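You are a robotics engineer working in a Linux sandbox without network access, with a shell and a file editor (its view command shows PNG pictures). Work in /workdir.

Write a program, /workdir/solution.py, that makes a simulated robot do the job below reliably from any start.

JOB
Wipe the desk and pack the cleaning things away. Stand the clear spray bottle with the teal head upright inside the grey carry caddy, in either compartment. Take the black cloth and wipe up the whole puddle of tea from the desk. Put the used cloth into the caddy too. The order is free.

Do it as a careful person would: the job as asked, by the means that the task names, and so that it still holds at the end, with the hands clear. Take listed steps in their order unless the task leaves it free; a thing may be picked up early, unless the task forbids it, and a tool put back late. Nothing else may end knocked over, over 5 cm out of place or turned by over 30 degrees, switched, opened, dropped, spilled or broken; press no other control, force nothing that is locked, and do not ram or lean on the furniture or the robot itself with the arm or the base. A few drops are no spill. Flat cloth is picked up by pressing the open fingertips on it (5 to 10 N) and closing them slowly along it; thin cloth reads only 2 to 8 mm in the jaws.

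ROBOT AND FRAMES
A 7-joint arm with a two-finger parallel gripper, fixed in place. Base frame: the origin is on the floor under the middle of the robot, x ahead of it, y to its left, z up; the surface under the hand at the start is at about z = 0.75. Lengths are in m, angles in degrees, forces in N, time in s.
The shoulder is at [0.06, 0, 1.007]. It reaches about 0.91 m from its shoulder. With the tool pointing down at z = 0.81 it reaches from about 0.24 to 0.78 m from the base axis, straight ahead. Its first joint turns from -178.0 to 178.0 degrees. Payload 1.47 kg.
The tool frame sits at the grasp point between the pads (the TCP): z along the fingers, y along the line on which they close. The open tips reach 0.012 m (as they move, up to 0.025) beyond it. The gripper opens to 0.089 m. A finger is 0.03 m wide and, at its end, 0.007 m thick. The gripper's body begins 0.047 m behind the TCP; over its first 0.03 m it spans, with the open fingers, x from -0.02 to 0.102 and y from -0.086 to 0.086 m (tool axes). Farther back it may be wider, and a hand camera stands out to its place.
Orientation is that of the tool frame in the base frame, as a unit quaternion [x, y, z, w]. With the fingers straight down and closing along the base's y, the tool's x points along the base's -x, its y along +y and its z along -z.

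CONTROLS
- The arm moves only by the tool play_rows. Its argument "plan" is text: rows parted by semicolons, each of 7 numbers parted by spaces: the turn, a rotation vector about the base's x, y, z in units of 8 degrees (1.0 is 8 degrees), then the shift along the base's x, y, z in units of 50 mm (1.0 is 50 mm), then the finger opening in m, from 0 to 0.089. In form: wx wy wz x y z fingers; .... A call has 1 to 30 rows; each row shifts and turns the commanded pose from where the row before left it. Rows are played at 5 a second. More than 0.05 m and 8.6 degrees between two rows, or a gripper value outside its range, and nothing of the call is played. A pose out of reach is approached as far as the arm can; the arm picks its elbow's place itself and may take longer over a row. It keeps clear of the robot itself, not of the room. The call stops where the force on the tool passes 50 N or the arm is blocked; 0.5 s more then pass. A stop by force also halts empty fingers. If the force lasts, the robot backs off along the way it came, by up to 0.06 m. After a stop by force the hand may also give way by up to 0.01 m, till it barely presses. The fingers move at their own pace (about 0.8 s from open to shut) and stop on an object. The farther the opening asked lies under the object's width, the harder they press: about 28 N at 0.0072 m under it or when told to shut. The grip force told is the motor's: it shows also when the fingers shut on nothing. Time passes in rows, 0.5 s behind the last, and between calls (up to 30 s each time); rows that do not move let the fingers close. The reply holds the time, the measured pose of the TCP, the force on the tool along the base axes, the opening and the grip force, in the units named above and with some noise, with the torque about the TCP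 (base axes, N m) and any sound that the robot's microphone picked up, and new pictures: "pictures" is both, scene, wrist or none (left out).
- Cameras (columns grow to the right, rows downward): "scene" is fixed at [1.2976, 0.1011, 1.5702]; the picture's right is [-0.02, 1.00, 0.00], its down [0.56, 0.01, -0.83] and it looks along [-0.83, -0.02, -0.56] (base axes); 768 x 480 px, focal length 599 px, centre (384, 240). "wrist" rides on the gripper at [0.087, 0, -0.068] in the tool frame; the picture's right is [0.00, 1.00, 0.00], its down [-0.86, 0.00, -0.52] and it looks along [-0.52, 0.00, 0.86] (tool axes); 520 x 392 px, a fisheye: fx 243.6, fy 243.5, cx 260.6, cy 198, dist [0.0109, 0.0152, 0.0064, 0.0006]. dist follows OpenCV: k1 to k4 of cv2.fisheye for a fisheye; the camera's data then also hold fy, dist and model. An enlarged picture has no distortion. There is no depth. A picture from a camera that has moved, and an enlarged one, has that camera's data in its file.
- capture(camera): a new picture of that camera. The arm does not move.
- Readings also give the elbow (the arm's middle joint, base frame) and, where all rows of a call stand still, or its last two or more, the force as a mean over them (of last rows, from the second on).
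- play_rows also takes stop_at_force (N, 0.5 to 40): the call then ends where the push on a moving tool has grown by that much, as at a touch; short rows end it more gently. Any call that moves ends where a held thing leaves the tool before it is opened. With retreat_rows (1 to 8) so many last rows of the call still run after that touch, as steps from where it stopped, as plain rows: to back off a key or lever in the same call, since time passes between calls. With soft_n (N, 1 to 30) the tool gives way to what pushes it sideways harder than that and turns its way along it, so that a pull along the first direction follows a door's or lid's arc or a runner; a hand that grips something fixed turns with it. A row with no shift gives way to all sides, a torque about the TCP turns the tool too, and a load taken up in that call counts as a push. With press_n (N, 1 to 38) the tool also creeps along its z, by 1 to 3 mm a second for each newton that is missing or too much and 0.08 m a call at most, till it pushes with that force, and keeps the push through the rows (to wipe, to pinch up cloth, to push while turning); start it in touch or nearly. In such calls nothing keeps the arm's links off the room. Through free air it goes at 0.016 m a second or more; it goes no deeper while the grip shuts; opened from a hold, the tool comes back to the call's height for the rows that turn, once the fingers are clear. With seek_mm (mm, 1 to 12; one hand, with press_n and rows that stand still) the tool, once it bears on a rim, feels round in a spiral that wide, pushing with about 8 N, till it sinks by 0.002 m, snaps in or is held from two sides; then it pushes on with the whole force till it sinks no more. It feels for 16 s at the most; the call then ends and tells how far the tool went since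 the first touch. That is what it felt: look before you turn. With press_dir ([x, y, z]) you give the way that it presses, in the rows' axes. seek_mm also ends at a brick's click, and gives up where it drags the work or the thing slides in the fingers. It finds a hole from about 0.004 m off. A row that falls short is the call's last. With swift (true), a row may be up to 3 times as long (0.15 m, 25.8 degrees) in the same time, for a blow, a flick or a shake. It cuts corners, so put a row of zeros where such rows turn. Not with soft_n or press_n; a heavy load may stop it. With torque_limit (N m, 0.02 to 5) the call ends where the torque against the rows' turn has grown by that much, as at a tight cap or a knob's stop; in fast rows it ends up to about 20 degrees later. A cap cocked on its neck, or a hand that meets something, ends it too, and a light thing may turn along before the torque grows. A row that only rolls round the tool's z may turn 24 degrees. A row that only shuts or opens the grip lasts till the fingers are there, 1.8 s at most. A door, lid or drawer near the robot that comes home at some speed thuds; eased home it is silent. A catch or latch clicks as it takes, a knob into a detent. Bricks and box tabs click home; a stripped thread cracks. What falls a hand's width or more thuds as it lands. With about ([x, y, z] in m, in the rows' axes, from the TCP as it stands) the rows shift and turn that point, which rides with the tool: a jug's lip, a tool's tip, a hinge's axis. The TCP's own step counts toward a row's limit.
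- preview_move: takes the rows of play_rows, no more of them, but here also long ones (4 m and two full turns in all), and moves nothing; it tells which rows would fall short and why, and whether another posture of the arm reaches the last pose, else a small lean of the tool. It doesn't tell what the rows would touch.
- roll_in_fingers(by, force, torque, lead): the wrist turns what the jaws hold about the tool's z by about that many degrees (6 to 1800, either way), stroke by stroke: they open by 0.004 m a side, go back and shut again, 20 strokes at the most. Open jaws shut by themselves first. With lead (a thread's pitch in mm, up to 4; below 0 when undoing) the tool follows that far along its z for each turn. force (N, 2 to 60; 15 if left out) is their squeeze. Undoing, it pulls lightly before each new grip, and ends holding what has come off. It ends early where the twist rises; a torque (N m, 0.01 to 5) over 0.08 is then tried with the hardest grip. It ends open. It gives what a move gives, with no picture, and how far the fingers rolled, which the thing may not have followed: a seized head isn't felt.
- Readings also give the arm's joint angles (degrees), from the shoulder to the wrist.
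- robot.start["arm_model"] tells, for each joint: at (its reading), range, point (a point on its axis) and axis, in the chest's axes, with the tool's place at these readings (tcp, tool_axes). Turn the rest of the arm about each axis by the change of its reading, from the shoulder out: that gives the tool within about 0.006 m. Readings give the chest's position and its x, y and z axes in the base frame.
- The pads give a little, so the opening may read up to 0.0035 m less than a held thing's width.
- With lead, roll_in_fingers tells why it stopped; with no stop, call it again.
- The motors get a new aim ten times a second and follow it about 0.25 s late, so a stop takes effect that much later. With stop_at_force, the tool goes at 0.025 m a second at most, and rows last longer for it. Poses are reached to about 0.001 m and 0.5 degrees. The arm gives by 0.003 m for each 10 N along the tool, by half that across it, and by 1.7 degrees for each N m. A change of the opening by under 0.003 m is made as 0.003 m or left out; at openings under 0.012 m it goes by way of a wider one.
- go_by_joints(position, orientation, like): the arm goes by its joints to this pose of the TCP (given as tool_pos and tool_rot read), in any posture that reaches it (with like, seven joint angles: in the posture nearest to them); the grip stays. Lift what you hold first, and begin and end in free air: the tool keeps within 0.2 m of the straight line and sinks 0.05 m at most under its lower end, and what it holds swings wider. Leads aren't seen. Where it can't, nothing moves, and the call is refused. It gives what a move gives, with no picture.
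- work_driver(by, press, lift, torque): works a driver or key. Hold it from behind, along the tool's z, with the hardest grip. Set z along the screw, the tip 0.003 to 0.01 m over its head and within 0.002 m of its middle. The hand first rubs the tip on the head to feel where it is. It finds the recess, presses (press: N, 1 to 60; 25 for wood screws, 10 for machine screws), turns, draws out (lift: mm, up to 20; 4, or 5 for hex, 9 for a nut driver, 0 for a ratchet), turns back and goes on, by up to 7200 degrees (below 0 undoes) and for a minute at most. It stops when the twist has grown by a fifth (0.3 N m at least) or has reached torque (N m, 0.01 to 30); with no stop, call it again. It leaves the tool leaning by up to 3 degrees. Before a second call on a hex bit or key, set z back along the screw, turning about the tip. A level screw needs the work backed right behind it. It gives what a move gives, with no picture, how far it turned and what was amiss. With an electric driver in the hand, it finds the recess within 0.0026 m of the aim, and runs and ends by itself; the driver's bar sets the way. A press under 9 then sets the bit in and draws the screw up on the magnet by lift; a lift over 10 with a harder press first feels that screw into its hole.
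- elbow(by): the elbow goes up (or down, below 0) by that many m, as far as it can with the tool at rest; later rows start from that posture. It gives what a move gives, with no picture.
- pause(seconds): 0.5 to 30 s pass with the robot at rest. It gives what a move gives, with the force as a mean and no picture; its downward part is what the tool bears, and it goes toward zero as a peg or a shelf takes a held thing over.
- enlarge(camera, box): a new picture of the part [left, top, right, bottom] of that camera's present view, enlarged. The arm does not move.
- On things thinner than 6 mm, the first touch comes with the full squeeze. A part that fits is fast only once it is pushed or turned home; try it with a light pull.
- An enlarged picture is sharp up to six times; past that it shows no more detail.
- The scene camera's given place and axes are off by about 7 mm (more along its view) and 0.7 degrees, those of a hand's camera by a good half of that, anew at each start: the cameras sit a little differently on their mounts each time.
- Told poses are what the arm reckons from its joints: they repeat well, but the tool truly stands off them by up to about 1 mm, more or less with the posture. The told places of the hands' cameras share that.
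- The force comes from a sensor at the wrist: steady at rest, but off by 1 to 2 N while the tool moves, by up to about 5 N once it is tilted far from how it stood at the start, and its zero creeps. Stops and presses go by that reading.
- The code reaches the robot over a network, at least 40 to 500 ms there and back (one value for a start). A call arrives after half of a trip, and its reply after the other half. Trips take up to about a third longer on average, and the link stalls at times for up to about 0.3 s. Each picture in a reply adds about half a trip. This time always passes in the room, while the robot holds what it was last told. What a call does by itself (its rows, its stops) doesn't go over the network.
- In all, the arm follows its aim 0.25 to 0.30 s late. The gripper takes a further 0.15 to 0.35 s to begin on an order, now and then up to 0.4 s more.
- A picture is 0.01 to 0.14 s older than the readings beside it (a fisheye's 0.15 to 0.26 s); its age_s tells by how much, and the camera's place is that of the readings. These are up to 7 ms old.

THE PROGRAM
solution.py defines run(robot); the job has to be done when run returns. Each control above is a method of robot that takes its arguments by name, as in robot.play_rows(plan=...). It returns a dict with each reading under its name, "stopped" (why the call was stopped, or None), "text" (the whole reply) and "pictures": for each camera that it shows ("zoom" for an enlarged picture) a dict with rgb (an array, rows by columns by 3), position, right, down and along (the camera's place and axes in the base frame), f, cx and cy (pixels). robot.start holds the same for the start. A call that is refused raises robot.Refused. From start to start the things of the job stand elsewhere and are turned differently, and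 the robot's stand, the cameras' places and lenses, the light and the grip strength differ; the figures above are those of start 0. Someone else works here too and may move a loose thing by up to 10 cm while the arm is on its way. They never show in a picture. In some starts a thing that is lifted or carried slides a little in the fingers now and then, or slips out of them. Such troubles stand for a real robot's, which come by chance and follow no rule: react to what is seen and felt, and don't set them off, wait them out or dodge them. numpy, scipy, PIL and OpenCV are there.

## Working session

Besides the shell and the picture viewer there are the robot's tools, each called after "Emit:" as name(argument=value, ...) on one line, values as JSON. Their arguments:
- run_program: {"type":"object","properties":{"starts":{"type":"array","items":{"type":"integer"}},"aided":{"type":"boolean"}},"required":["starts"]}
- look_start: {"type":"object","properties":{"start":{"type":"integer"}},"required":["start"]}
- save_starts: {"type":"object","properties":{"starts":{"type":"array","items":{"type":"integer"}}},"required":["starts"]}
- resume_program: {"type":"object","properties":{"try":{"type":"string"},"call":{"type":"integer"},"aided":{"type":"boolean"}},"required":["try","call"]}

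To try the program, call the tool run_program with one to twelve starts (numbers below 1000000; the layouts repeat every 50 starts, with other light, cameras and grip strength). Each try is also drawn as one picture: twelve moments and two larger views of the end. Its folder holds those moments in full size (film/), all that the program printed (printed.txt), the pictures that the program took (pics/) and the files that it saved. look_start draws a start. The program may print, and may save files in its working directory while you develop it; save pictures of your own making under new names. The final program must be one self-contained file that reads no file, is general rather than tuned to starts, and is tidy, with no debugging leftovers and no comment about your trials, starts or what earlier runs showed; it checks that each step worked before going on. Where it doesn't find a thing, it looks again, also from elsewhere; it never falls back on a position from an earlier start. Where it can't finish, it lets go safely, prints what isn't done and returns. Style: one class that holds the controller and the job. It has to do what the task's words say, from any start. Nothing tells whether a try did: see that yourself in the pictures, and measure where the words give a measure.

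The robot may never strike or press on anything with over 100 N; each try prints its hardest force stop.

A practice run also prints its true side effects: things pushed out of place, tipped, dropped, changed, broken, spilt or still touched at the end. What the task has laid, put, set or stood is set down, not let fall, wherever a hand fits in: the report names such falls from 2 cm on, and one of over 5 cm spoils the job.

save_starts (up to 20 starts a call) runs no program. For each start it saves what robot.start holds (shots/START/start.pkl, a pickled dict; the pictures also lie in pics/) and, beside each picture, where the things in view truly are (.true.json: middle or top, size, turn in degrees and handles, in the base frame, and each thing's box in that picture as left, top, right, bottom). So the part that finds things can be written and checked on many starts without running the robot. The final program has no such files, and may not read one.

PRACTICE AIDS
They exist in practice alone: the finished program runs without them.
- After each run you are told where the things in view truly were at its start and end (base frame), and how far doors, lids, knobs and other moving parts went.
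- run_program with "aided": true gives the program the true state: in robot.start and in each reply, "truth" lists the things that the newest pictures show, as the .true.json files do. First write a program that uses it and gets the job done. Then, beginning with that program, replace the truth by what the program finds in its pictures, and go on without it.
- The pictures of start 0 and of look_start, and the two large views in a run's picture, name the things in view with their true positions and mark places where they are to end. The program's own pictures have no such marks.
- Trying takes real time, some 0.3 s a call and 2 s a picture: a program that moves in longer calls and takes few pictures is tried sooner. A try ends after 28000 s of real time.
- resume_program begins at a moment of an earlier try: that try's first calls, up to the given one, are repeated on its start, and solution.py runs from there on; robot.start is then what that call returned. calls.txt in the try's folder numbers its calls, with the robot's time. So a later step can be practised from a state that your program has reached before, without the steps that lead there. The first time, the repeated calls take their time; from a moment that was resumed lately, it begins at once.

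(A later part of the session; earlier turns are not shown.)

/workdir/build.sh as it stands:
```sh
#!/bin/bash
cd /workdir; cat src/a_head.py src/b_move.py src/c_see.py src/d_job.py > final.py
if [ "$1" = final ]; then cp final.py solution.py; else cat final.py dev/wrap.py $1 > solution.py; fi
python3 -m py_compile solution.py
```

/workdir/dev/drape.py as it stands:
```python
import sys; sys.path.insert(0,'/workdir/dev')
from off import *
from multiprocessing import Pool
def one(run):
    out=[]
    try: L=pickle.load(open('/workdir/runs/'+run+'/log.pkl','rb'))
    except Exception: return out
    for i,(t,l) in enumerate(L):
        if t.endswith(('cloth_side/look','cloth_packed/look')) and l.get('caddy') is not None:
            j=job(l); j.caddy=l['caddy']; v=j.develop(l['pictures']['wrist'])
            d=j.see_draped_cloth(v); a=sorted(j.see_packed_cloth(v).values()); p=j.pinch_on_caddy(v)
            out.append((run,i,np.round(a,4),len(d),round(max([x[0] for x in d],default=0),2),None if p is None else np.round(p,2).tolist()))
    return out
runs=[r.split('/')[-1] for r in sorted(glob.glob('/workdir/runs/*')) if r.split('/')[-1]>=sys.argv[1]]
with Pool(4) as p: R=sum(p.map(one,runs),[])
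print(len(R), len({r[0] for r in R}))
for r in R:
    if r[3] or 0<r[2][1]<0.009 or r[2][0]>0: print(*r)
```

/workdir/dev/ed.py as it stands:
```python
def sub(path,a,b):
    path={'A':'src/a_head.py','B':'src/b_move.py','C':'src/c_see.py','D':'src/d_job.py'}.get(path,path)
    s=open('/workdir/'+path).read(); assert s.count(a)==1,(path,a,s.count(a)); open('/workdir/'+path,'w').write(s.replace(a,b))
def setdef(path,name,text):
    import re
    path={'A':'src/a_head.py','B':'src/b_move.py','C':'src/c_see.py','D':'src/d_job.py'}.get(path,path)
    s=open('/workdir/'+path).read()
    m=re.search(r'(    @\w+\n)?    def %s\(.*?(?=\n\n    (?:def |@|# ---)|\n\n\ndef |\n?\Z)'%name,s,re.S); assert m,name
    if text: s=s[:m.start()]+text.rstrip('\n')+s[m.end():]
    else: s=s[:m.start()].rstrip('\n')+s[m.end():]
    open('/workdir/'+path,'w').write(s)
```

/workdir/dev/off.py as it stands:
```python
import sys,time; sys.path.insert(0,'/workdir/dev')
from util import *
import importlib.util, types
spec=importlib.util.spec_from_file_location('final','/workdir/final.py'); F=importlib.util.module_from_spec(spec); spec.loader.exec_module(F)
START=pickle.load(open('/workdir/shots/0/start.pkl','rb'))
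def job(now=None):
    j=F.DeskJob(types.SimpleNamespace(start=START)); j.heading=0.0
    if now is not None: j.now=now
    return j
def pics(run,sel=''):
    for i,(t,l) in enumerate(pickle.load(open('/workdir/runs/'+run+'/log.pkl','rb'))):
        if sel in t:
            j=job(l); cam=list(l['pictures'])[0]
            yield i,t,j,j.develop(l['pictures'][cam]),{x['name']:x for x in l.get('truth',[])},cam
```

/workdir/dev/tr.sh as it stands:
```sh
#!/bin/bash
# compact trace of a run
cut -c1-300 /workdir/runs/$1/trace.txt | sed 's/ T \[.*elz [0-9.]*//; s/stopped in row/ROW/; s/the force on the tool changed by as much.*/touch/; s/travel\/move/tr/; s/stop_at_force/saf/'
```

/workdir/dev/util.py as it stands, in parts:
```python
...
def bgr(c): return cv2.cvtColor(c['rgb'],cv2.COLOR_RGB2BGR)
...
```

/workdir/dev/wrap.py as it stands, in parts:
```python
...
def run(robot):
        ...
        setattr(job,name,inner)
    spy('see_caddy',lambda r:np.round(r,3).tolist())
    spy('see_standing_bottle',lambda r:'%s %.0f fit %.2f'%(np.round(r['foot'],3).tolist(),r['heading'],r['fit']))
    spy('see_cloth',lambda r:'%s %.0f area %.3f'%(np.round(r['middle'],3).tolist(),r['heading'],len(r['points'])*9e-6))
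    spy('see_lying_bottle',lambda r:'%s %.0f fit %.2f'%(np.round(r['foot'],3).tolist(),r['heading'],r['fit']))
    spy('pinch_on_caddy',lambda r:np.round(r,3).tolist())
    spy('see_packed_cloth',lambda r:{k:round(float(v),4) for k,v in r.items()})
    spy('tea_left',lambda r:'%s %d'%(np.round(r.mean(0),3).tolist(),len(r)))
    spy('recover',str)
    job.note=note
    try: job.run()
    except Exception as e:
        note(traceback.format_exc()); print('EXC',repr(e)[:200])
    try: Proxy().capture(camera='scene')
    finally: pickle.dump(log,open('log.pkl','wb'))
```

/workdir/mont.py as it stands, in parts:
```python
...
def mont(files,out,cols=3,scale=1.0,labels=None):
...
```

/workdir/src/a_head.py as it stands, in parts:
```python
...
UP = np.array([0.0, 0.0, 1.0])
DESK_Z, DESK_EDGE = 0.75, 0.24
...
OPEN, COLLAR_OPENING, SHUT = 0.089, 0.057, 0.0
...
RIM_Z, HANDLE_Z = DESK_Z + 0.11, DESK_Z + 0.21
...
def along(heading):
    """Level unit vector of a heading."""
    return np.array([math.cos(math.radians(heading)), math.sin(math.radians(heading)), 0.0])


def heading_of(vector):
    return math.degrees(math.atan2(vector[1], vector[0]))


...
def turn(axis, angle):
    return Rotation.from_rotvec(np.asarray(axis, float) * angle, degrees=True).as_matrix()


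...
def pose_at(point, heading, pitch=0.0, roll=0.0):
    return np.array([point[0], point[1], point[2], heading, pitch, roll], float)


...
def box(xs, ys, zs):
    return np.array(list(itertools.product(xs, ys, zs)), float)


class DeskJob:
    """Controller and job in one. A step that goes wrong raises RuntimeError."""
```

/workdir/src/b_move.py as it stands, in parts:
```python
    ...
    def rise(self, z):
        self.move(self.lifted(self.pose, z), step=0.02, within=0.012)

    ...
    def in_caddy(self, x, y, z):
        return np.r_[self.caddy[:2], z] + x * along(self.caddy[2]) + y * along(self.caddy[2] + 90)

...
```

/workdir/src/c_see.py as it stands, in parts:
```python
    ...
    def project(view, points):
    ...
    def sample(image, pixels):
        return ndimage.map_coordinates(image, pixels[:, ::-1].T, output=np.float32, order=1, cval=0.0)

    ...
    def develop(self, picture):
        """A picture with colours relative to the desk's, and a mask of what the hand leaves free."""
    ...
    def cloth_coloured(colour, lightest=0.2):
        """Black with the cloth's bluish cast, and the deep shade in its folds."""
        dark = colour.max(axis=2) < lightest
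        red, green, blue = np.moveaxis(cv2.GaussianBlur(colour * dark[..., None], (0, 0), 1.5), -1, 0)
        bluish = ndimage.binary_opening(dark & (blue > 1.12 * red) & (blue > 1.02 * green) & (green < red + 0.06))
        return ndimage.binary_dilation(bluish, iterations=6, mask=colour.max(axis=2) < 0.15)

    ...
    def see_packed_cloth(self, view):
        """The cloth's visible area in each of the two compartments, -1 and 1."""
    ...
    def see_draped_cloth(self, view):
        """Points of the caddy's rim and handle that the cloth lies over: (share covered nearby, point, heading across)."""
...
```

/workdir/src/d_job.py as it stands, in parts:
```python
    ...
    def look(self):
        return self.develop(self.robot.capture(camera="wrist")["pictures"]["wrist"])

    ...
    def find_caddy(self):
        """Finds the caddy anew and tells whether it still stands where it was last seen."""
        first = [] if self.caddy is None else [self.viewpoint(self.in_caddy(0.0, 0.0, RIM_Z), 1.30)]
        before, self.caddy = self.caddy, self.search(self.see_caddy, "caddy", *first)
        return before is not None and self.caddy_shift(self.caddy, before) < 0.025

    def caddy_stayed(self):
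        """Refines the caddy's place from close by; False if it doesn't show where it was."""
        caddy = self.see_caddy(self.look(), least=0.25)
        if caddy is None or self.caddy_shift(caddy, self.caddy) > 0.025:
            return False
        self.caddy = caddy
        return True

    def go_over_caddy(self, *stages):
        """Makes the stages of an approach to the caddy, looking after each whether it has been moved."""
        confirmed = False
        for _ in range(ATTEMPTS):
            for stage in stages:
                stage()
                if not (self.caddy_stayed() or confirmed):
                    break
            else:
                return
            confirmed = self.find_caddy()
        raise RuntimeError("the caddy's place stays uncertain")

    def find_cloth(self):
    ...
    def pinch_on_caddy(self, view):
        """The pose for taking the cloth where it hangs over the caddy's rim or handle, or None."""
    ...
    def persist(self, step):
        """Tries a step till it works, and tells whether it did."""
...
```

```bash
cd /workdir && cat > v/y.py <<'E'

def _exp(self):
    self.heading=0.0
    self.grip=min(self.now['opening'],OPEN)
    if self.grip<0.015: self.grip=SHUT; self.held='cloth'; self.taken_at=pose_at((0.53,-0.4,0.765),-27.0)
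    self.bottle={'foot':np.array([0.78,0.06,DESK_Z]),'heading':-71.0,'upright':True}
    self.rise(1.15)
    print(self.persist(self.pack_cloth)); self.persist(self.withdraw)
DeskJob.run=_exp
E
sed -i "s/    spy('recover',str)/    spy('recover',str); spy('see_draped_cloth',len)/" dev/wrap.py; ./build.sh v/y.py
```

```text
(no output)
```

Emit:
resume_program(try="029_start311", call=23, aided=true)

```text
start 311: the program ran to its end; ended at 120 s after 17 calls; force stops 0; side effects: none; picture: runs/030_start311/film.png
truly, at the start (base frame, m): spray bottle middle [0.764, 0.069, 0.85], turned -71.0 degrees; cleaning caddy middle [0.392, 0.395, 0.855], turned 74.0 degrees; cloth middle [0.521, -0.386, 0.752], its own corners [[0.391, -0.19, 0.751], [0.44, -0.204, 0.751], [0.745, -0.411, 0.751], [0.731, -0.328, 0.751]], 54% lying open
truly, at the end (base frame, m): spray bottle middle [0.764, 0.069, 0.85], turned -71.0 degrees; cleaning caddy middle [0.392, 0.395, 0.855], turned 74.0 degrees; cloth middle [0.324, 0.397, 0.786], its own corners [[0.285, 0.389, 0.755], [0.322, 0.303, 0.756], [0.373, 0.404, 0.755], [0.288, 0.434, 0.756]], 11% lying open; spray head middle [0.766, 0.064, 0.884], turned -71.0 degrees; spray nozzle middle [0.783, 0.013, 0.995], turned to 0.0 degrees (shut 0.0, open 90.0)
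truly, parts that move: spray nozzle turns from 0 (shut) to 90 (open) degrees: 0 at the start, 0 to 0 on the way, 0 at the end; spray trigger turns from 0 (shut) to 19 (open) degrees: -0 at the start, -0 to -0 on the way, -0 at the end
True
```

Emit:
resume_program(try="029_start328", call=23, aided=true)

```text
start 328: the program ran to its end; ended at 106 s after 17 calls; force stops 0; side effects: none; picture: runs/031_start328/film.png
truly, at the start (base frame, m): spray bottle middle [0.764, 0.019, 0.85], turned -71.0 degrees; cleaning caddy middle [0.592, 0.378, 0.855], turned 57.0 degrees; cloth middle [0.521, -0.436, 0.752], its own corners [[0.39, -0.24, 0.751], [0.44, -0.254, 0.751], [0.745, -0.461, 0.751], [0.731, -0.378, 0.751]], 54% lying open
truly, at the end (base frame, m): spray bottle middle [0.764, 0.019, 0.85], turned -71.0 degrees; cleaning caddy middle [0.592, 0.378, 0.855], turned 57.0 degrees; cloth middle [0.534, 0.419, 0.79], its own corners [[0.51, 0.458, 0.774], [0.603, 0.406, 0.755], [0.591, 0.446, 0.755], [0.52, 0.465, 0.801]], 9% lying open; spray head middle [0.766, 0.014, 0.884], turned -71.0 degrees; spray nozzle middle [0.783, -0.037, 0.995], turned to 0.0 degrees (shut 0.0, open 90.0)
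truly, parts that move: spray nozzle turns from 0 (shut) to 90 (open) degrees: 0 at the start, 0 to 0 on the way, 0 at the end; spray trigger turns from 0 (shut) to 19 (open) degrees: -0 at the start, -0 to -0 on the way, -0 at the end
True
```

Emit:
resume_program(try="029_start311", call=32, aided=true)

```text
start 311: the program ran to its end; ended at 112 s after 5 calls; force stops 0; side effects: none; picture: runs/032_start311/film.png
truly, at the start (base frame, m): spray bottle middle [0.764, 0.069, 0.85], turned -71.0 degrees; cleaning caddy middle [0.392, 0.395, 0.855], turned 74.0 degrees; cloth middle [0.521, -0.386, 0.752], its own corners [[0.391, -0.19, 0.751], [0.44, -0.204, 0.751], [0.745, -0.411, 0.751], [0.731, -0.328, 0.751]], 54% lying open
truly, at the end (base frame, m): spray bottle middle [0.764, 0.069, 0.85], turned -71.0 degrees; cleaning caddy middle [0.392, 0.395, 0.855], turned 74.0 degrees; cloth middle [0.296, 0.394, 0.798], its own corners [[0.334, 0.406, 0.778], [0.238, 0.303, 0.751], [0.241, 0.302, 0.779], [0.331, 0.461, 0.798]], 11% lying open; spray head middle [0.766, 0.064, 0.884], turned -71.0 degrees; spray nozzle middle [0.783, 0.013, 0.995], turned to 0.0 degrees (shut 0.0, open 90.0)
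truly, parts that move: spray nozzle turns from 0 (shut) to 90 (open) degrees: 0 at the start, 0 to 0 on the way, 0 at the end
True
```

Emit:
resume_program(try="029_start328", call=32, aided=true)

```text
start 328: the program ran to its end; ended at 172 s after 33 calls; force stops 0; side effects: none; picture: runs/033_start328/film.png
truly, at the start (base frame, m): spray bottle middle [0.764, 0.019, 0.85], turned -71.0 degrees; cleaning caddy middle [0.592, 0.378, 0.855], turned 57.0 degrees; cloth middle [0.521, -0.436, 0.752], its own corners [[0.39, -0.24, 0.751], [0.44, -0.254, 0.751], [0.745, -0.461, 0.751], [0.731, -0.378, 0.751]], 54% lying open
truly, at the end (base frame, m): spray bottle middle [0.764, 0.019, 0.85], turned -71.0 degrees; cleaning caddy middle [0.592, 0.378, 0.855], turned 57.0 degrees; cloth middle [0.542, 0.415, 0.783], its own corners [[0.565, 0.35, 0.755], [0.557, 0.457, 0.786], [0.504, 0.39, 0.755], [0.516, 0.372, 0.816]], 10% lying open; spray head middle [0.766, 0.014, 0.884], turned -71.0 degrees; spray nozzle middle [0.783, -0.037, 0.995], turned to 0.0 degrees (shut 0.0, open 90.0)
truly, parts that move: spray nozzle turns from 0 (shut) to 90 (open) degrees: 0 at the start, 0 to 0 on the way, 0 at the end; spray trigger turns from 0 (shut) to 19 (open) degrees: -0 at the start, -0 to -0 on the way, -0 at the end
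True
```

```bash
cd /workdir && dev/tr.sh 032_start311 | cut -c1-150; cat > dev/dr2.py <<'E'
import sys; sys.path.insert(0,'/workdir/dev')
from off import *
ims=[]
for a in sys.argv[1:]:
    run,i=a.split(':'); t,l=pickle.load(open('/workdir/runs/'+run+'/log.pkl','rb'))[int(i)]
    j=job(l); j.caddy=l['caddy']; v=j.develop(l['pictures']['wrist'])
    im=np.clip(bgr(v).astype(float)*2,0,255).astype(np.uint8); m=j.cloth_coloured(v['colour'])
    z=4; big=cv2.resize(im,None,fx=z,fy=z); mb=cv2.resize(m.astype(np.uint8),None,fx=z,fy=z,interpolation=cv2.INTER_NEAREST)
    cv2.drawContours(big,cv2.findContours(mb,cv2.RETR_LIST,cv2.CHAIN_APPROX_NONE)[0],-1,(0,255,0),1)
    spin=F.turn(F.UP,j.caddy[2]); P=j.rim[0]@spin.T+[*j.caddy[:2],F.RIM_Z]; N=j.rim[1]@spin.T
    for p in j.project(v,P-0.003*N): cv2.circle(big,tuple(((p+0.5)*z).astype(int)),2,(0,0,255),-1)
    c=((j.project(v,np.r_[j.caddy[:2],F.RIM_Z])[0])*z).astype(int)
    ims.append(big[max(c[1]-450,0):c[1]+450,c[0]-430:c[0]+170])
mont(ims,'/workdir/v/a.png',len(ims),1,sys.argv[1:])
E
python3 dev/dr2.py 032_start311:1 029_start311:6
```

```text
106.2 _exp/rise/move  0.312 0.412 1.150 73 -0 -10 F [0.2, 0.0, -0.1] o 0.0885 0.1  
109.5 _exp/pack_cloth/cloth_packed/find_caddy/search/tr  0.420 -0.001 1.250 0 32 0 F [0.0, 0.3, 0.2] o 0.0885 0.1  
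    TRUTH spray bottle [0.764, 0.069, 0.85] -71.0 0 None
    TRUTH cleaning caddy [0.392, 0.395, 0.855] 74.0 0 None
    TRUTH cloth [0.296, 0.394, 0.798] None None 0.878
  pic 0 _exp/pack_cloth/cloth_packed/find_caddy/search/look
    see_caddy [0.393, 0.397, 73.626]
  pic 1 _exp/pack_cloth/cloth_packed/look
    see_packed_cloth {-1: 0.0, 1: 0.0062}
    see_draped_cloth 0
  pic 2 Traceback (most recent call last):
  File "/workdir/dev/dr2.py", line 14, in <module>
    mont(ims,'/workdir/v/a.png',len(ims),1,sys.argv[1:])
    ~~~~^^^^^^^^^^^^^^^^^^^^^^^^^^^^^^^^^^^^^^^^^^^^^^^^
  File "/workdir/mont.py", line 4, in mont
    ims=[cv2.resize(i,None,fx=scale,fy=scale,interpolation=cv2.INTER_AREA if scale<1 else cv2.INTER_CUBIC) for i in ims]
         ~~~~~~~~~~^^^^^^^^^^^^^^^^^^^^^^^^^^^^^^^^^^^^^^^^^^^^^^^^^^^^^^^^^^^^^^^^^^^^^^^^^^^^^^^^^^^^^^^
cv2.error: OpenCV(4.12.0) /io/opencv/modules/imgproc/src/resize.cpp:4208: error: (-215:Assertion failed) !ssize.empty() in function 'resize'
```

View /workdir/v/a.png

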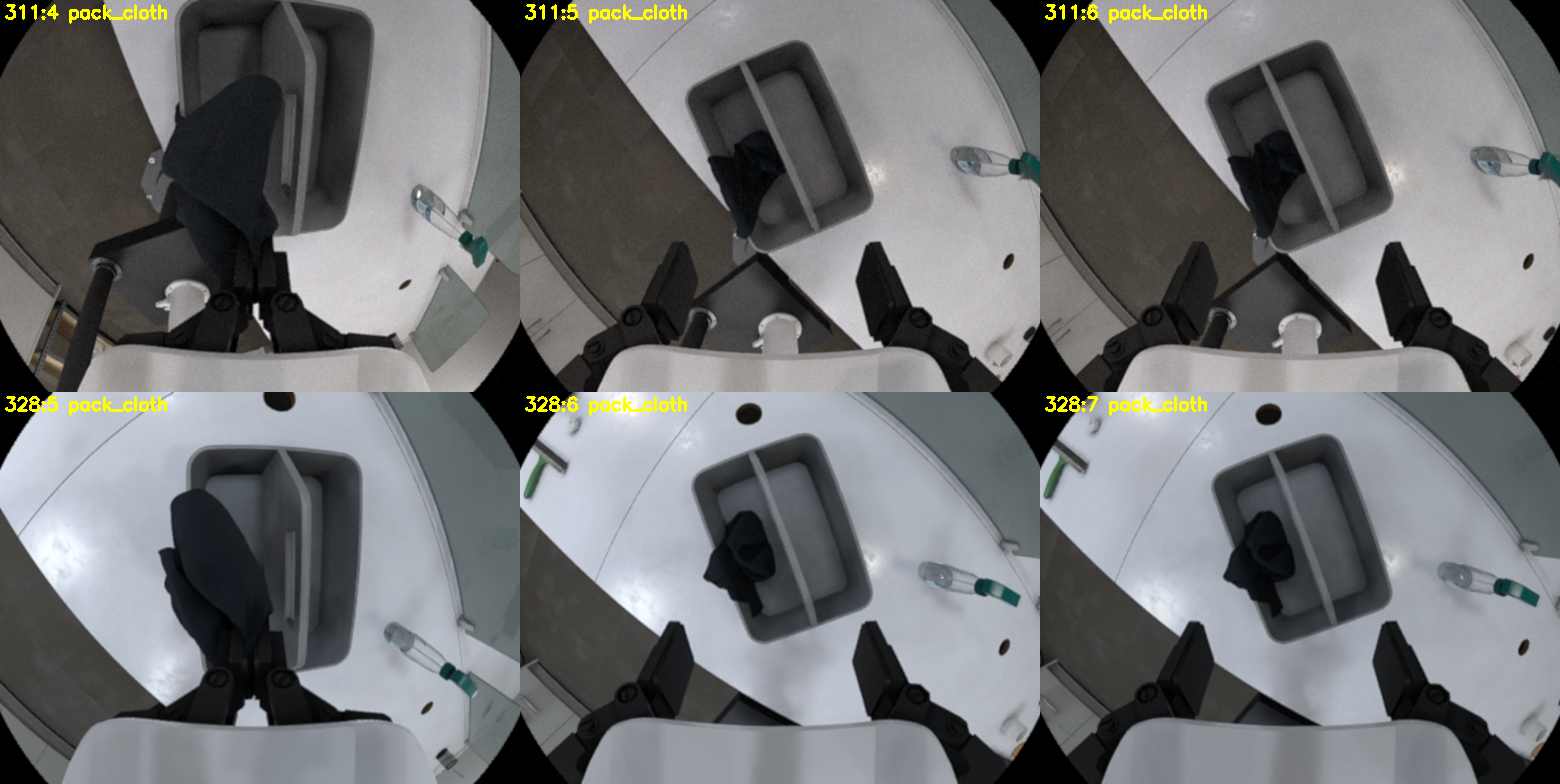

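```bash
cd /workdir/dev && cat > e.py <<'E'
from ed import *
sub('D','''    def caddy_stayed(self):''','''    def look_into_caddy(self):
        """A picture of the caddy from right above."""
        if not self.find_caddy():
            self.find_caddy()
        return self.look()

    def caddy_stayed(self):''')
sub('D','''                self.find_caddy()
                pose = self.pinch_on_caddy(self.look())''','''                pose = self.pinch_on_caddy(self.look_into_caddy())''')
sub('D','''        self.find_caddy()
        view = self.look()
        least''','''        view = self.look_into_caddy()
        least''')
sub('D','''        self.find_caddy()
        areas = self.see_packed_cloth(self.look())''','''        areas = self.see_packed_cloth(self.look_into_caddy())''')
E
python3 e.py; cd ..; ./build.sh v/y.py; sed -i "s/'cloth_side\/look','cloth_packed\/look'/'cloth_side\/look','cloth_packed\/look','cloth_packed\/look_into_caddy\/look'/" dev/drape.py; grep -n "" runs/028_start257/calls.txt | sed -n 24,32p | cut -c1-110; grep -n "" runs/027_start207/calls.txt | sed -n 32,38p | cut -c1-110; dev/tr.sh 030_start311 | cut -c1-150;  dev/tr.sh 033_start328 | cut -c1-150
```

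```text
24:24 81.7 s play_rows
25:25 85.2 s play_rows
26:26 87.4 s play_rows
27:27 90.3 s play_rows
28:28 90.5 s capture
29:29 91.4 s capture
30:30 92.6 s play_rows
31:31 92.7 s capture
32:32 93.9 s capture
32:32 100.0 s play_rows
33:33 101.4 s play_rows
34:34 104.4 s play_rows
35:35 104.5 s capture
36:36 105.4 s capture
37:37 106.6 s play_rows
38:38 106.7 s capture
77.3 _exp/rise/move  0.417 -0.270 1.150 -11 10 0 F [0.0, 0.2, -1.0] o 0.0073 15.8  
80.4 _exp/pack_cloth/lower_cloth/find_caddy/search/tr  0.420 0.000 1.250 0 32 0 F [-0.2, 0.4, -0.6] o 0.0073 15.9  
    TRUTH spray bottle [0.764, 0.069, 0.85] -71.0 0 None
    TRUTH cleaning caddy [0.392, 0.395, 0.855] 74.0 0 None
    TRUTH cloth [0.437, -0.009, 1.081] None None 1.261
  pic 0 _exp/pack_cloth/lower_cloth/find_caddy/search/look
    see_caddy [0.395, 0.396, 74.475]
86.2 _exp/pack_cloth/lower_cloth/go_over_caddy/approach/tr  0.320 0.417 1.349 74 19 -12 F [0.0, 0.1, -0.6] o 0.0025 2.9  
91.3 _exp/pack_cloth/lower_cloth/go_over_caddy/approach/lead_in/move  0.321 0.417 1.141 75 -0 -10 F [-0.1, 0.2, -0.5] o 0.0025 3.2  
92.9 _exp/pack_cloth/lower_cloth/go_over_caddy/approach/move  0.322 0.417 1.100 74 -0 -10 F [0.5, -0.1, -0.6] o 0.0025 3.9  
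    TRUTH cloth [0.325, 0.403, 0.929] None None 1.104
  pic 1 _exp/pack_cloth/lower_cloth/go_over_caddy/caddy_stayed/look
    see_caddy [0.386, 0.39, 73.485]
98.1 _exp/pack_cloth/lower_cloth/lead_in/move  0.312 0.412 0.990 74 -0 -10 F [0.0, 0.1, -0.5] o 0.0025 3.6  
104.2 _exp/pack_cloth/lower_cloth/feel {'saf': 6.0} 0.312 0.412 0.860 74 -0 -10 F [0.2, 0.4, 0.7] o 0.0025 3.2  
106.8 _exp/pack_cloth/lower_cloth/let_go/set_grip  0.312 0.412 0.860 74 -0 -10 F [0.1, 0.4, 0.7] o 0.0221 0.1  
109.8 _exp/pack_cloth/lower_cloth/rise/move  0.312 0.412 1.050 74 -0 -10 F [0.2, 0.3, -0.3] o 0.0221 0.0  
112.7 _exp/pack_cloth/lower_cloth/set_grip  0.313 0.412 1.050 74 -0 -10 F [0.2, 0.1, -0.3] o 0.0885 0.0  
114.7 _exp/pack_cloth/cloth_packed/find_caddy/search/tr  0.349 0.345 1.207 50 20 0 F [-0.4, 0.8, -0.2] o 0.0885 0.1  
    TRUTH cloth [0.324, 0.397, 0.786] None None 0.873
  pic 2 _exp/pack_cloth/cloth_packed/find_caddy/search/look
    see_caddy [0.389, 0.397, 74.016]
  pic 3 _exp/pack_cloth/cloth_packed/look
    see_packed_cloth {-1: 0.0, 1: 0.0132}
    see_draped_cloth 0
119.4 _exp/withdraw/tr  0.420 0.000 1.250 0 32 -0 F [-0.1, 0.7, 0.2] o 0.0885 0.2  
  pic 4 
94.3 _exp/rise/move  0.517 0.429 1.150 57 15 -10 F [-0.1, 0.0, -0.1] o 0.0888 0.0  
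97.6 _exp/pack_cloth/cloth_packed/find_caddy/search/tr  0.419 -0.001 1.249 -0 32 0 F [-0.3, 0.4, 0.0] o 0.0884 0.0  
    TRUTH spray bottle [0.764, 0.019, 0.85] -71.0 0 None
    TRUTH cleaning caddy [0.592, 0.378, 0.855] 57.0 0 None
    TRUTH cloth [0.516, 0.423, 0.802] None None 0.878
  pic 0 _exp/pack_cloth/cloth_packed/find_caddy/search/look
    see_caddy [0.598, 0.387, 57.061]
  pic 1 _exp/pack_cloth/cloth_packed/look
    see_packed_cloth {-1: 0.0, 1: 0.016}
    see_draped_cloth 12
100.1 _exp/pack_cloth/pick_cloth/set_grip  0.419 -0.000 1.249 -0 32 0 F [0.0, 0.4, -0.1] o 0.0884 0.0  
  pic 2 _exp/pack_cloth/pick_cloth/find_cloth/search/look
    see_cloth [0.508, 0.472, 0.75] 74 area 0.027
103.5 _exp/pack_cloth/pick_cloth/find_cloth/search/tr  0.468 0.429 1.207 47 20 -0 F [-0.3, -0.1, 0.1] o 0.0888 0.0  
  pic 3 _exp/pack_cloth/pick_cloth/find_cloth/search/look
    see_cloth [0.508, 0.43, 0.75] -148 area 0.020
105.0 _exp/pack_cloth/pick_cloth/find_caddy/search/tr  0.550 0.353 1.206 36 20 0 F [-0.2, 0.2, -0.4] o 0.0884 0.1  
  pic 4 _exp/pack_cloth/pick_cloth/find_caddy/search/look
    see_caddy [0.591, 0.388, 56.425]
  pic 5 _exp/pack_cloth/pick_cloth/look
    see_draped_cloth 11
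    pinch_on_caddy [0.471, 0.437, 0.88, 146.425, 0.0, 0.0]
109.8 _exp/pack_cloth/pick_cloth/tr  0.470 0.438 0.959 146 0 0 F [0.1, 0.0, 0.1] o 0.0884 0.0  
114.0 _exp/pack_cloth/pick_cloth/pinch/feel {'saf': 4.0} 0.472 0.437 0.882 146 -0 0 F [0.1, 0.3, 1.4] o 0.0888 0.6 ROW 5: touch
115.4 _exp/pack_cloth/pick_cloth/pinch {'press_n': 7.0} 0.472 0.437 0.881 146 -1 0 F [-1.1, -0.7, 6.2] o 0.0892 1.2  
128.5 _exp/pack_cloth/pick_cloth/pinch/set_grip {'press_n': 7.0} 0.472 0.439 0.894 146 -0 -1 F [-0.6, 0.4, 7.2] o 0.0068 9.2  
131.9 _exp/pack_cloth/pick_cloth/pinch/rise/move  0.457 0.423 1.145 146 -0 0 F [0.0, 0.0, -0.4] o 0.0068 9.4  
133.8 _exp/pack_cloth/lower_cloth/find_caddy/search/tr  0.402 0.364 1.240 146 -0 -0 F [-0.1, 0.1, -0.2] o 0.0068 9.5  
137.6 _exp/pack_cloth/lower_cloth/find_caddy/search/tr  0.671 0.149 1.203 37 21 0 F [0.1, 0.2, -0.5] o 0.006 7.4  
    TRUTH cloth [0.649, 0.154, 1.008] None None 1.2
  pic 6 _exp/pack_cloth/lower_cloth/find_caddy/search/look
    see_caddy [0.591, 0.385, 56.712]
142.0 _exp/pack_cloth/lower_cloth/go_over_caddy/approach/tr  0.527 0.428 1.350 56 41 -13 F [0.0, 0.1, -0.4] o 0.006 7.5  
146.8 _exp/pack_cloth/lower_cloth/go_over_caddy/approach/lead_in/move  0.526 0.426 1.140 57 15 -10 F [-0.2, 0.2, -0.3] o 0.006 7.5  
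148.2 _exp/pack_cloth/lower_cloth/go_over_caddy/approach/move  0.527 0.427 1.101 57 15 -10 F [-0.1, 0.1, -0.1] o 0.006 7.3  
    TRUTH cloth [0.556, 0.39, 0.956] None None 1.098
  pic 7 _exp/pack_cloth/lower_cloth/go_over_caddy/caddy_stayed/look
    see_caddy [0.586, 0.384, 56.43]
152.7 _exp/pack_cloth/lower_cloth/lead_in/move  0.522 0.427 0.990 56 15 -10 F [0.1, 0.3, -0.3] o 0.006 7.5  
158.5 _exp/pack_cloth/lower_cloth/feel {'saf': 6.0} 0.522 0.427 0.860 56 15 -10 F [0.1, 0.0, 0.3] o 0.006 7.0  
160.7 _exp/pack_cloth/lower_cloth/let_go/set_grip  0.522 0.427 0.859 56 15 -10 F [-0.1, 0.1, 0.1] o 0.026 0.1  
163.5 _exp/pack_cloth/lower_cloth/rise/move  0.522 0.427 1.051 56 15 -10 F [0.1, 0.0, 0.2] o 0.026 0.0  
165.8 _exp/pack_cloth/lower_cloth/set_grip  0.522 0.427 1.051 56 15 -10 F [0.0, 0.1, -0.1] o 0.0888 0.1  
167.7 _exp/pack_cloth/cloth_packed/find_caddy/search/tr  0.540 0.350 1.206 36 20 0 F [-0.4, -0.1, 0.1] o 0.0888 0.0  
    TRUTH cloth [0.542, 0.415, 0.783] None None 0.849
  pic 8 _exp/pack_cloth/cloth_packed/find_caddy/search/look
    see_caddy [0.591, 0.388, 56.755]
  pic 9 _exp/pack_cloth/cloth_packed/look
    see_packed_cloth {-1: 0.0, 1: 0.0121}
    see_draped_cloth 0
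171.5 _exp/withdraw/tr  0.420 0.000 1.251 -0 32 0 F [-0.2, 0.5, 0.0] o 0.0888 0.1  
  pic 10 
```

Emit:
resume_program(try="029_start311", call=32, aided=true)

```text
start 311: the program ran to its end; ended at 119 s after 8 calls; force stops 0; side effects: none; picture: runs/034_start311/film.png
truly, at the start (base frame, m): spray bottle middle [0.764, 0.069, 0.85], turned -71.0 degrees; cleaning caddy middle [0.392, 0.395, 0.855], turned 74.0 degrees; cloth middle [0.521, -0.386, 0.752], its own corners [[0.391, -0.19, 0.751], [0.44, -0.204, 0.751], [0.745, -0.411, 0.751], [0.731, -0.328, 0.751]], 54% lying open
truly, at the end (base frame, m): spray bottle middle [0.764, 0.069, 0.85], turned -71.0 degrees; cleaning caddy middle [0.392, 0.395, 0.855], turned 74.0 degrees; cloth middle [0.296, 0.394, 0.798], its own corners [[0.334, 0.406, 0.778], [0.238, 0.303, 0.751], [0.241, 0.302, 0.779], [0.331, 0.461, 0.798]], 11% lying open; spray head middle [0.766, 0.064, 0.884], turned -71.0 degrees; spray nozzle middle [0.783, 0.013, 0.995], turned to 0.0 degrees (shut 0.0, open 90.0)
truly, parts that move: spray nozzle turns from 0 (shut) to 90 (open) degrees: 0 at the start, 0 to 0 on the way, 0 at the end
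True
```

```bash
cd /workdir && dev/tr.sh 034_start311 | cut -c1-150; python3 dev/dr2.py 034_start311:2 029_start311:6
```

```text
106.2 _exp/rise/move  0.312 0.412 1.150 73 -0 -10 F [0.2, 0.0, -0.1] o 0.0885 0.1  
109.4 _exp/pack_cloth/cloth_packed/look_into_caddy/find_caddy/search/tr  0.420 -0.000 1.250 0 32 -0 F [0.0, 0.5, 0.1] o 0.0885 0.1  
    TRUTH spray bottle [0.764, 0.069, 0.85] -71.0 0 None
    TRUTH cleaning caddy [0.392, 0.395, 0.855] 74.0 0 None
    TRUTH cloth [0.296, 0.394, 0.798] None None 0.878
  pic 0 _exp/pack_cloth/cloth_packed/look_into_caddy/find_caddy/search/look
    see_caddy [0.395, 0.395, 74.399]
113.5 _exp/pack_cloth/cloth_packed/look_into_caddy/find_caddy/search/tr  0.357 0.351 1.207 49 20 0 F [0.2, 0.1, 0.1] o 0.0885 0.1  
  pic 1 _exp/pack_cloth/cloth_packed/look_into_caddy/find_caddy/search/look
    see_caddy [0.386, 0.398, 71.986]
  pic 2 _exp/pack_cloth/cloth_packed/look_into_caddy/look
    see_packed_cloth {-1: 0.0, 1: 0.0139}
    see_draped_cloth 0
118.2 _exp/withdraw/tr  0.419 -0.000 1.250 0 32 0 F [0.2, 0.3, 0.2] o 0.0885 0.0  
  pic 3 
```

View /workdir/v/a.png

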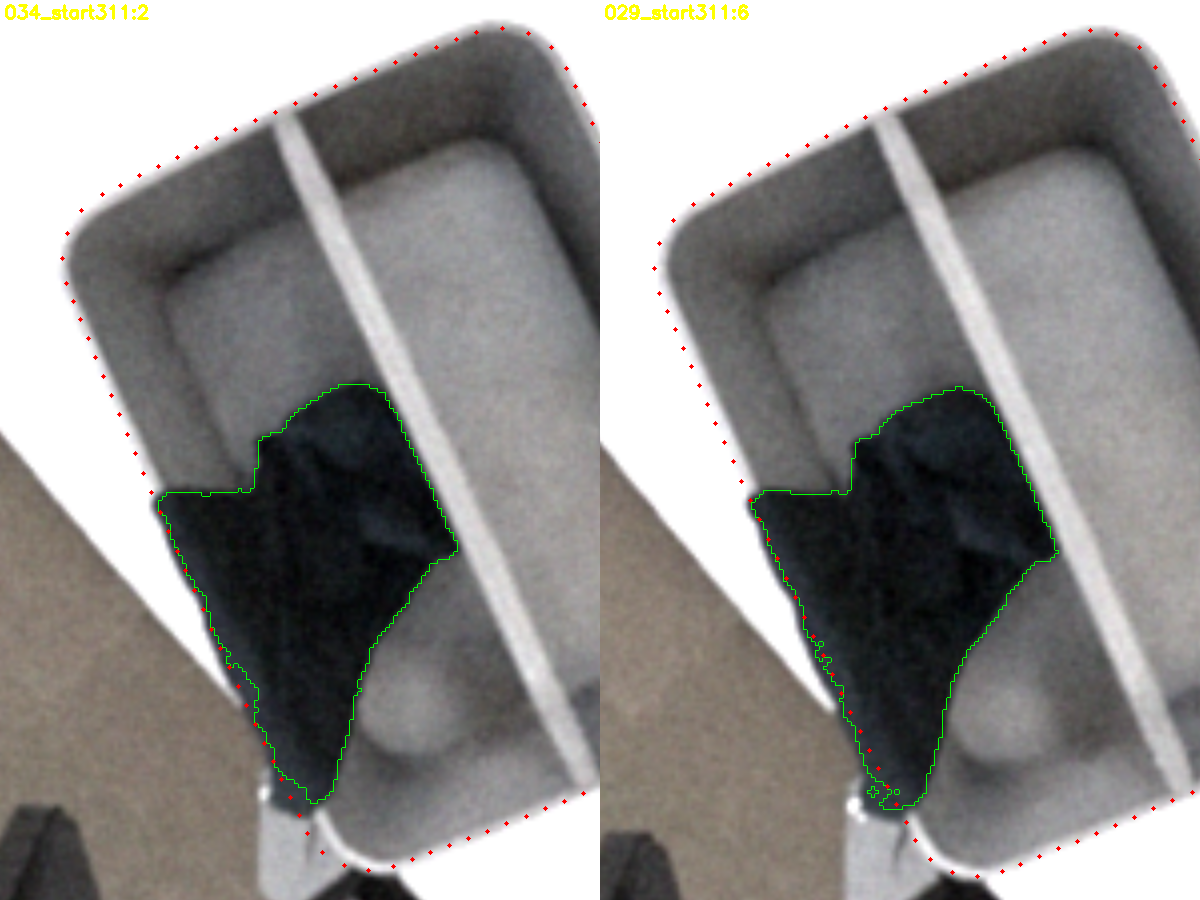

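```bash
cd /workdir/dev && cat > e.py <<'E'
from ed import *
setdef('C','see_draped_cloth','''    def see_draped_cloth(self, view):
        """Where the cloth lies over the caddy's rim or handle: (share covered nearby, point, heading across)."""
        ridges = [(point - 0.003 * normal + RIM_Z * UP, normal, (-0.008, -0.004)) for point, normal in zip(*self.rim)]
        ridges += [((x, 0.0, HANDLE_Z), along(90.0), (-0.008, 0.0, 0.008)) for x in np.arange(-0.07, 0.071, 0.01)]
        black = self.cloth_coloured(view["colour"], 0.25).astype(np.float32) * view["free"]
        draped = []
        for local, normal, offsets in ridges:
            point, across = self.in_caddy(*local), self.caddy[2] + heading_of(normal)
            strip = point + box(offsets, np.linspace(-0.04, 0.04, 9), [0.0]) @ turn(UP, across).T
            cover = self.sample(black, self.project(view, strip)).reshape(-1, 9).min(axis=0).mean()
            if cover > 0.35:
                draped.append((cover, point, across))
        return draped
''')
E
python3 e.py; cd ..; ./build.sh v/y.py; python3 dev/drape.py 009
```

```text
116 101
027_start207 8 [0.     0.0177] 12 1.0 [0.4, 0.37, 0.88, 27.77, 0.0, 0.0]
028_start254 6 [0.0135 0.0161] 15 1.0 [0.48, 0.43, 0.98, 58.51, 0.0, 0.0]
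028_start257 6 [0.     0.0036] 13 1.0 [0.34, 0.47, 0.88, 26.71, 0.0, 0.0]
028_start260 6 [0.0133 0.0151] 15 1.0 [0.44, 0.4, 0.98, 162.71, 0.0, 0.0]
028_start263 7 [0.0101 0.0125] 15 1.0 [0.58, 0.25, 0.98, -89.17, 0.0, 0.0]
029_start311 6 [0.    0.014] 19 1.0 [0.26, 0.42, 0.88, 164.14, 0.0, 0.0]
029_start328 7 [0.     0.0136] 12 1.0 [0.47, 0.44, 0.88, 146.38, 0.0, 0.0]
032_start311 1 [0.     0.0062] 7 0.56 [0.28, 0.46, 0.88, 163.63, 0.0, 0.0]
033_start328 1 [0.    0.016] 13 1.0 [0.48, 0.44, 0.88, 147.06, 0.0, 0.0]
034_start311 2 [0.     0.0139] 18 1.0 [0.26, 0.42, 0.88, 161.99, 0.0, 0.0]
```

Emit:
resume_program(try="029_start311", call=32, aided=true)

```text
start 311: the program ran to its end; ended at 201 s after 36 calls; force stops 0; side effects: none; picture: runs/035_start311/film.png
truly, at the start (base frame, m): spray bottle middle [0.764, 0.069, 0.85], turned -71.0 degrees; cleaning caddy middle [0.392, 0.395, 0.855], turned 74.0 degrees; cloth middle [0.521, -0.386, 0.752], its own corners [[0.391, -0.19, 0.751], [0.44, -0.204, 0.751], [0.745, -0.411, 0.751], [0.731, -0.328, 0.751]], 54% lying open
truly, at the end (base frame, m): spray bottle middle [0.764, 0.069, 0.85], turned -71.0 degrees; cleaning caddy middle [0.392, 0.395, 0.855], turned 74.0 degrees; cloth middle [0.325, 0.4, 0.784], its own corners [[0.327, 0.336, 0.755], [0.318, 0.449, 0.759], [0.317, 0.444, 0.756], [0.284, 0.417, 0.756]], 9% lying open; spray head middle [0.766, 0.064, 0.884], turned -71.0 degrees; spray nozzle middle [0.783, 0.013, 0.995], turned to 0.0 degrees (shut 0.0, open 90.0)
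truly, parts that move: spray nozzle turns from 0 (shut) to 90 (open) degrees: 0 at the start, 0 to 0 on the way, 0 at the end; spray trigger turns from 0 (shut) to 19 (open) degrees: -0 at the start, -0 to -0 on the way, -0 at the end
True
```

Emit:
resume_program(try="028_start257", call=26, aided=true)

```text
start 257: the program ran to its end; ended at 176 s after 39 calls; force stops 0; side effects: none; picture: runs/036_start257/film.png
truly, at the start (base frame, m): spray bottle middle [0.814, 0.119, 0.85], turned -71.0 degrees; cleaning caddy middle [0.487, 0.473, 0.855], turned 117.0 degrees; cloth middle [0.571, -0.336, 0.752], its own corners [[0.441, -0.14, 0.751], [0.49, -0.154, 0.751], [0.795, -0.361, 0.751], [0.781, -0.278, 0.751]], 54% lying open
truly, at the end (base frame, m): spray bottle middle [0.814, 0.119, 0.85], turned -71.0 degrees; cleaning caddy middle [0.487, 0.473, 0.855], turned 117.0 degrees; cloth middle [0.451, 0.407, 0.787], its own corners [[0.455, 0.373, 0.755], [0.449, 0.357, 0.755], [0.433, 0.442, 0.773], [0.392, 0.449, 0.764]], 8% lying open
truly, parts that move: spray nozzle turns from 0 (shut) to 90 (open) degrees: 0 at the start, 0 to 0 on the way, 0 at the end; spray trigger turns from 0 (shut) to 19 (open) degrees: -0 at the start, -0 to -0 on the way, -0 at the end
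True
```

Emit:
resume_program(try="027_start207", call=33, aided=true)

```text
start 207: the program ran to its end; ended at 199 s after 44 calls; force stops 0; side effects: none; picture: runs/037_start207/film.png
truly, at the start (base frame, m): spray bottle middle [0.814, 0.119, 0.85], turned -71.0 degrees; cleaning caddy middle [0.487, 0.473, 0.855], turned 117.0 degrees; cloth middle [0.571, -0.336, 0.752], its own corners [[0.441, -0.14, 0.751], [0.49, -0.154, 0.751], [0.795, -0.361, 0.751], [0.781, -0.278, 0.751]], 54% lying open
truly, at the end (base frame, m): spray bottle middle [0.814, 0.119, 0.85], turned -71.0 degrees; cleaning caddy middle [0.487, 0.472, 0.855], turned 117.0 degrees; cloth middle [0.434, 0.443, 0.781], its own corners [[0.446, 0.394, 0.774], [0.439, 0.4, 0.782], [0.466, 0.447, 0.755], [0.501, 0.404, 0.755]], 9% lying open
truly, parts that move: spray nozzle turns from 0 (shut) to 90 (open) degrees: 0 at the start, 0 to 0 on the way, 0 at the end; spray trigger turns from 0 (shut) to 19 (open) degrees: -0 at the start, -0 to -0 on the way, -0 at the end
True
```

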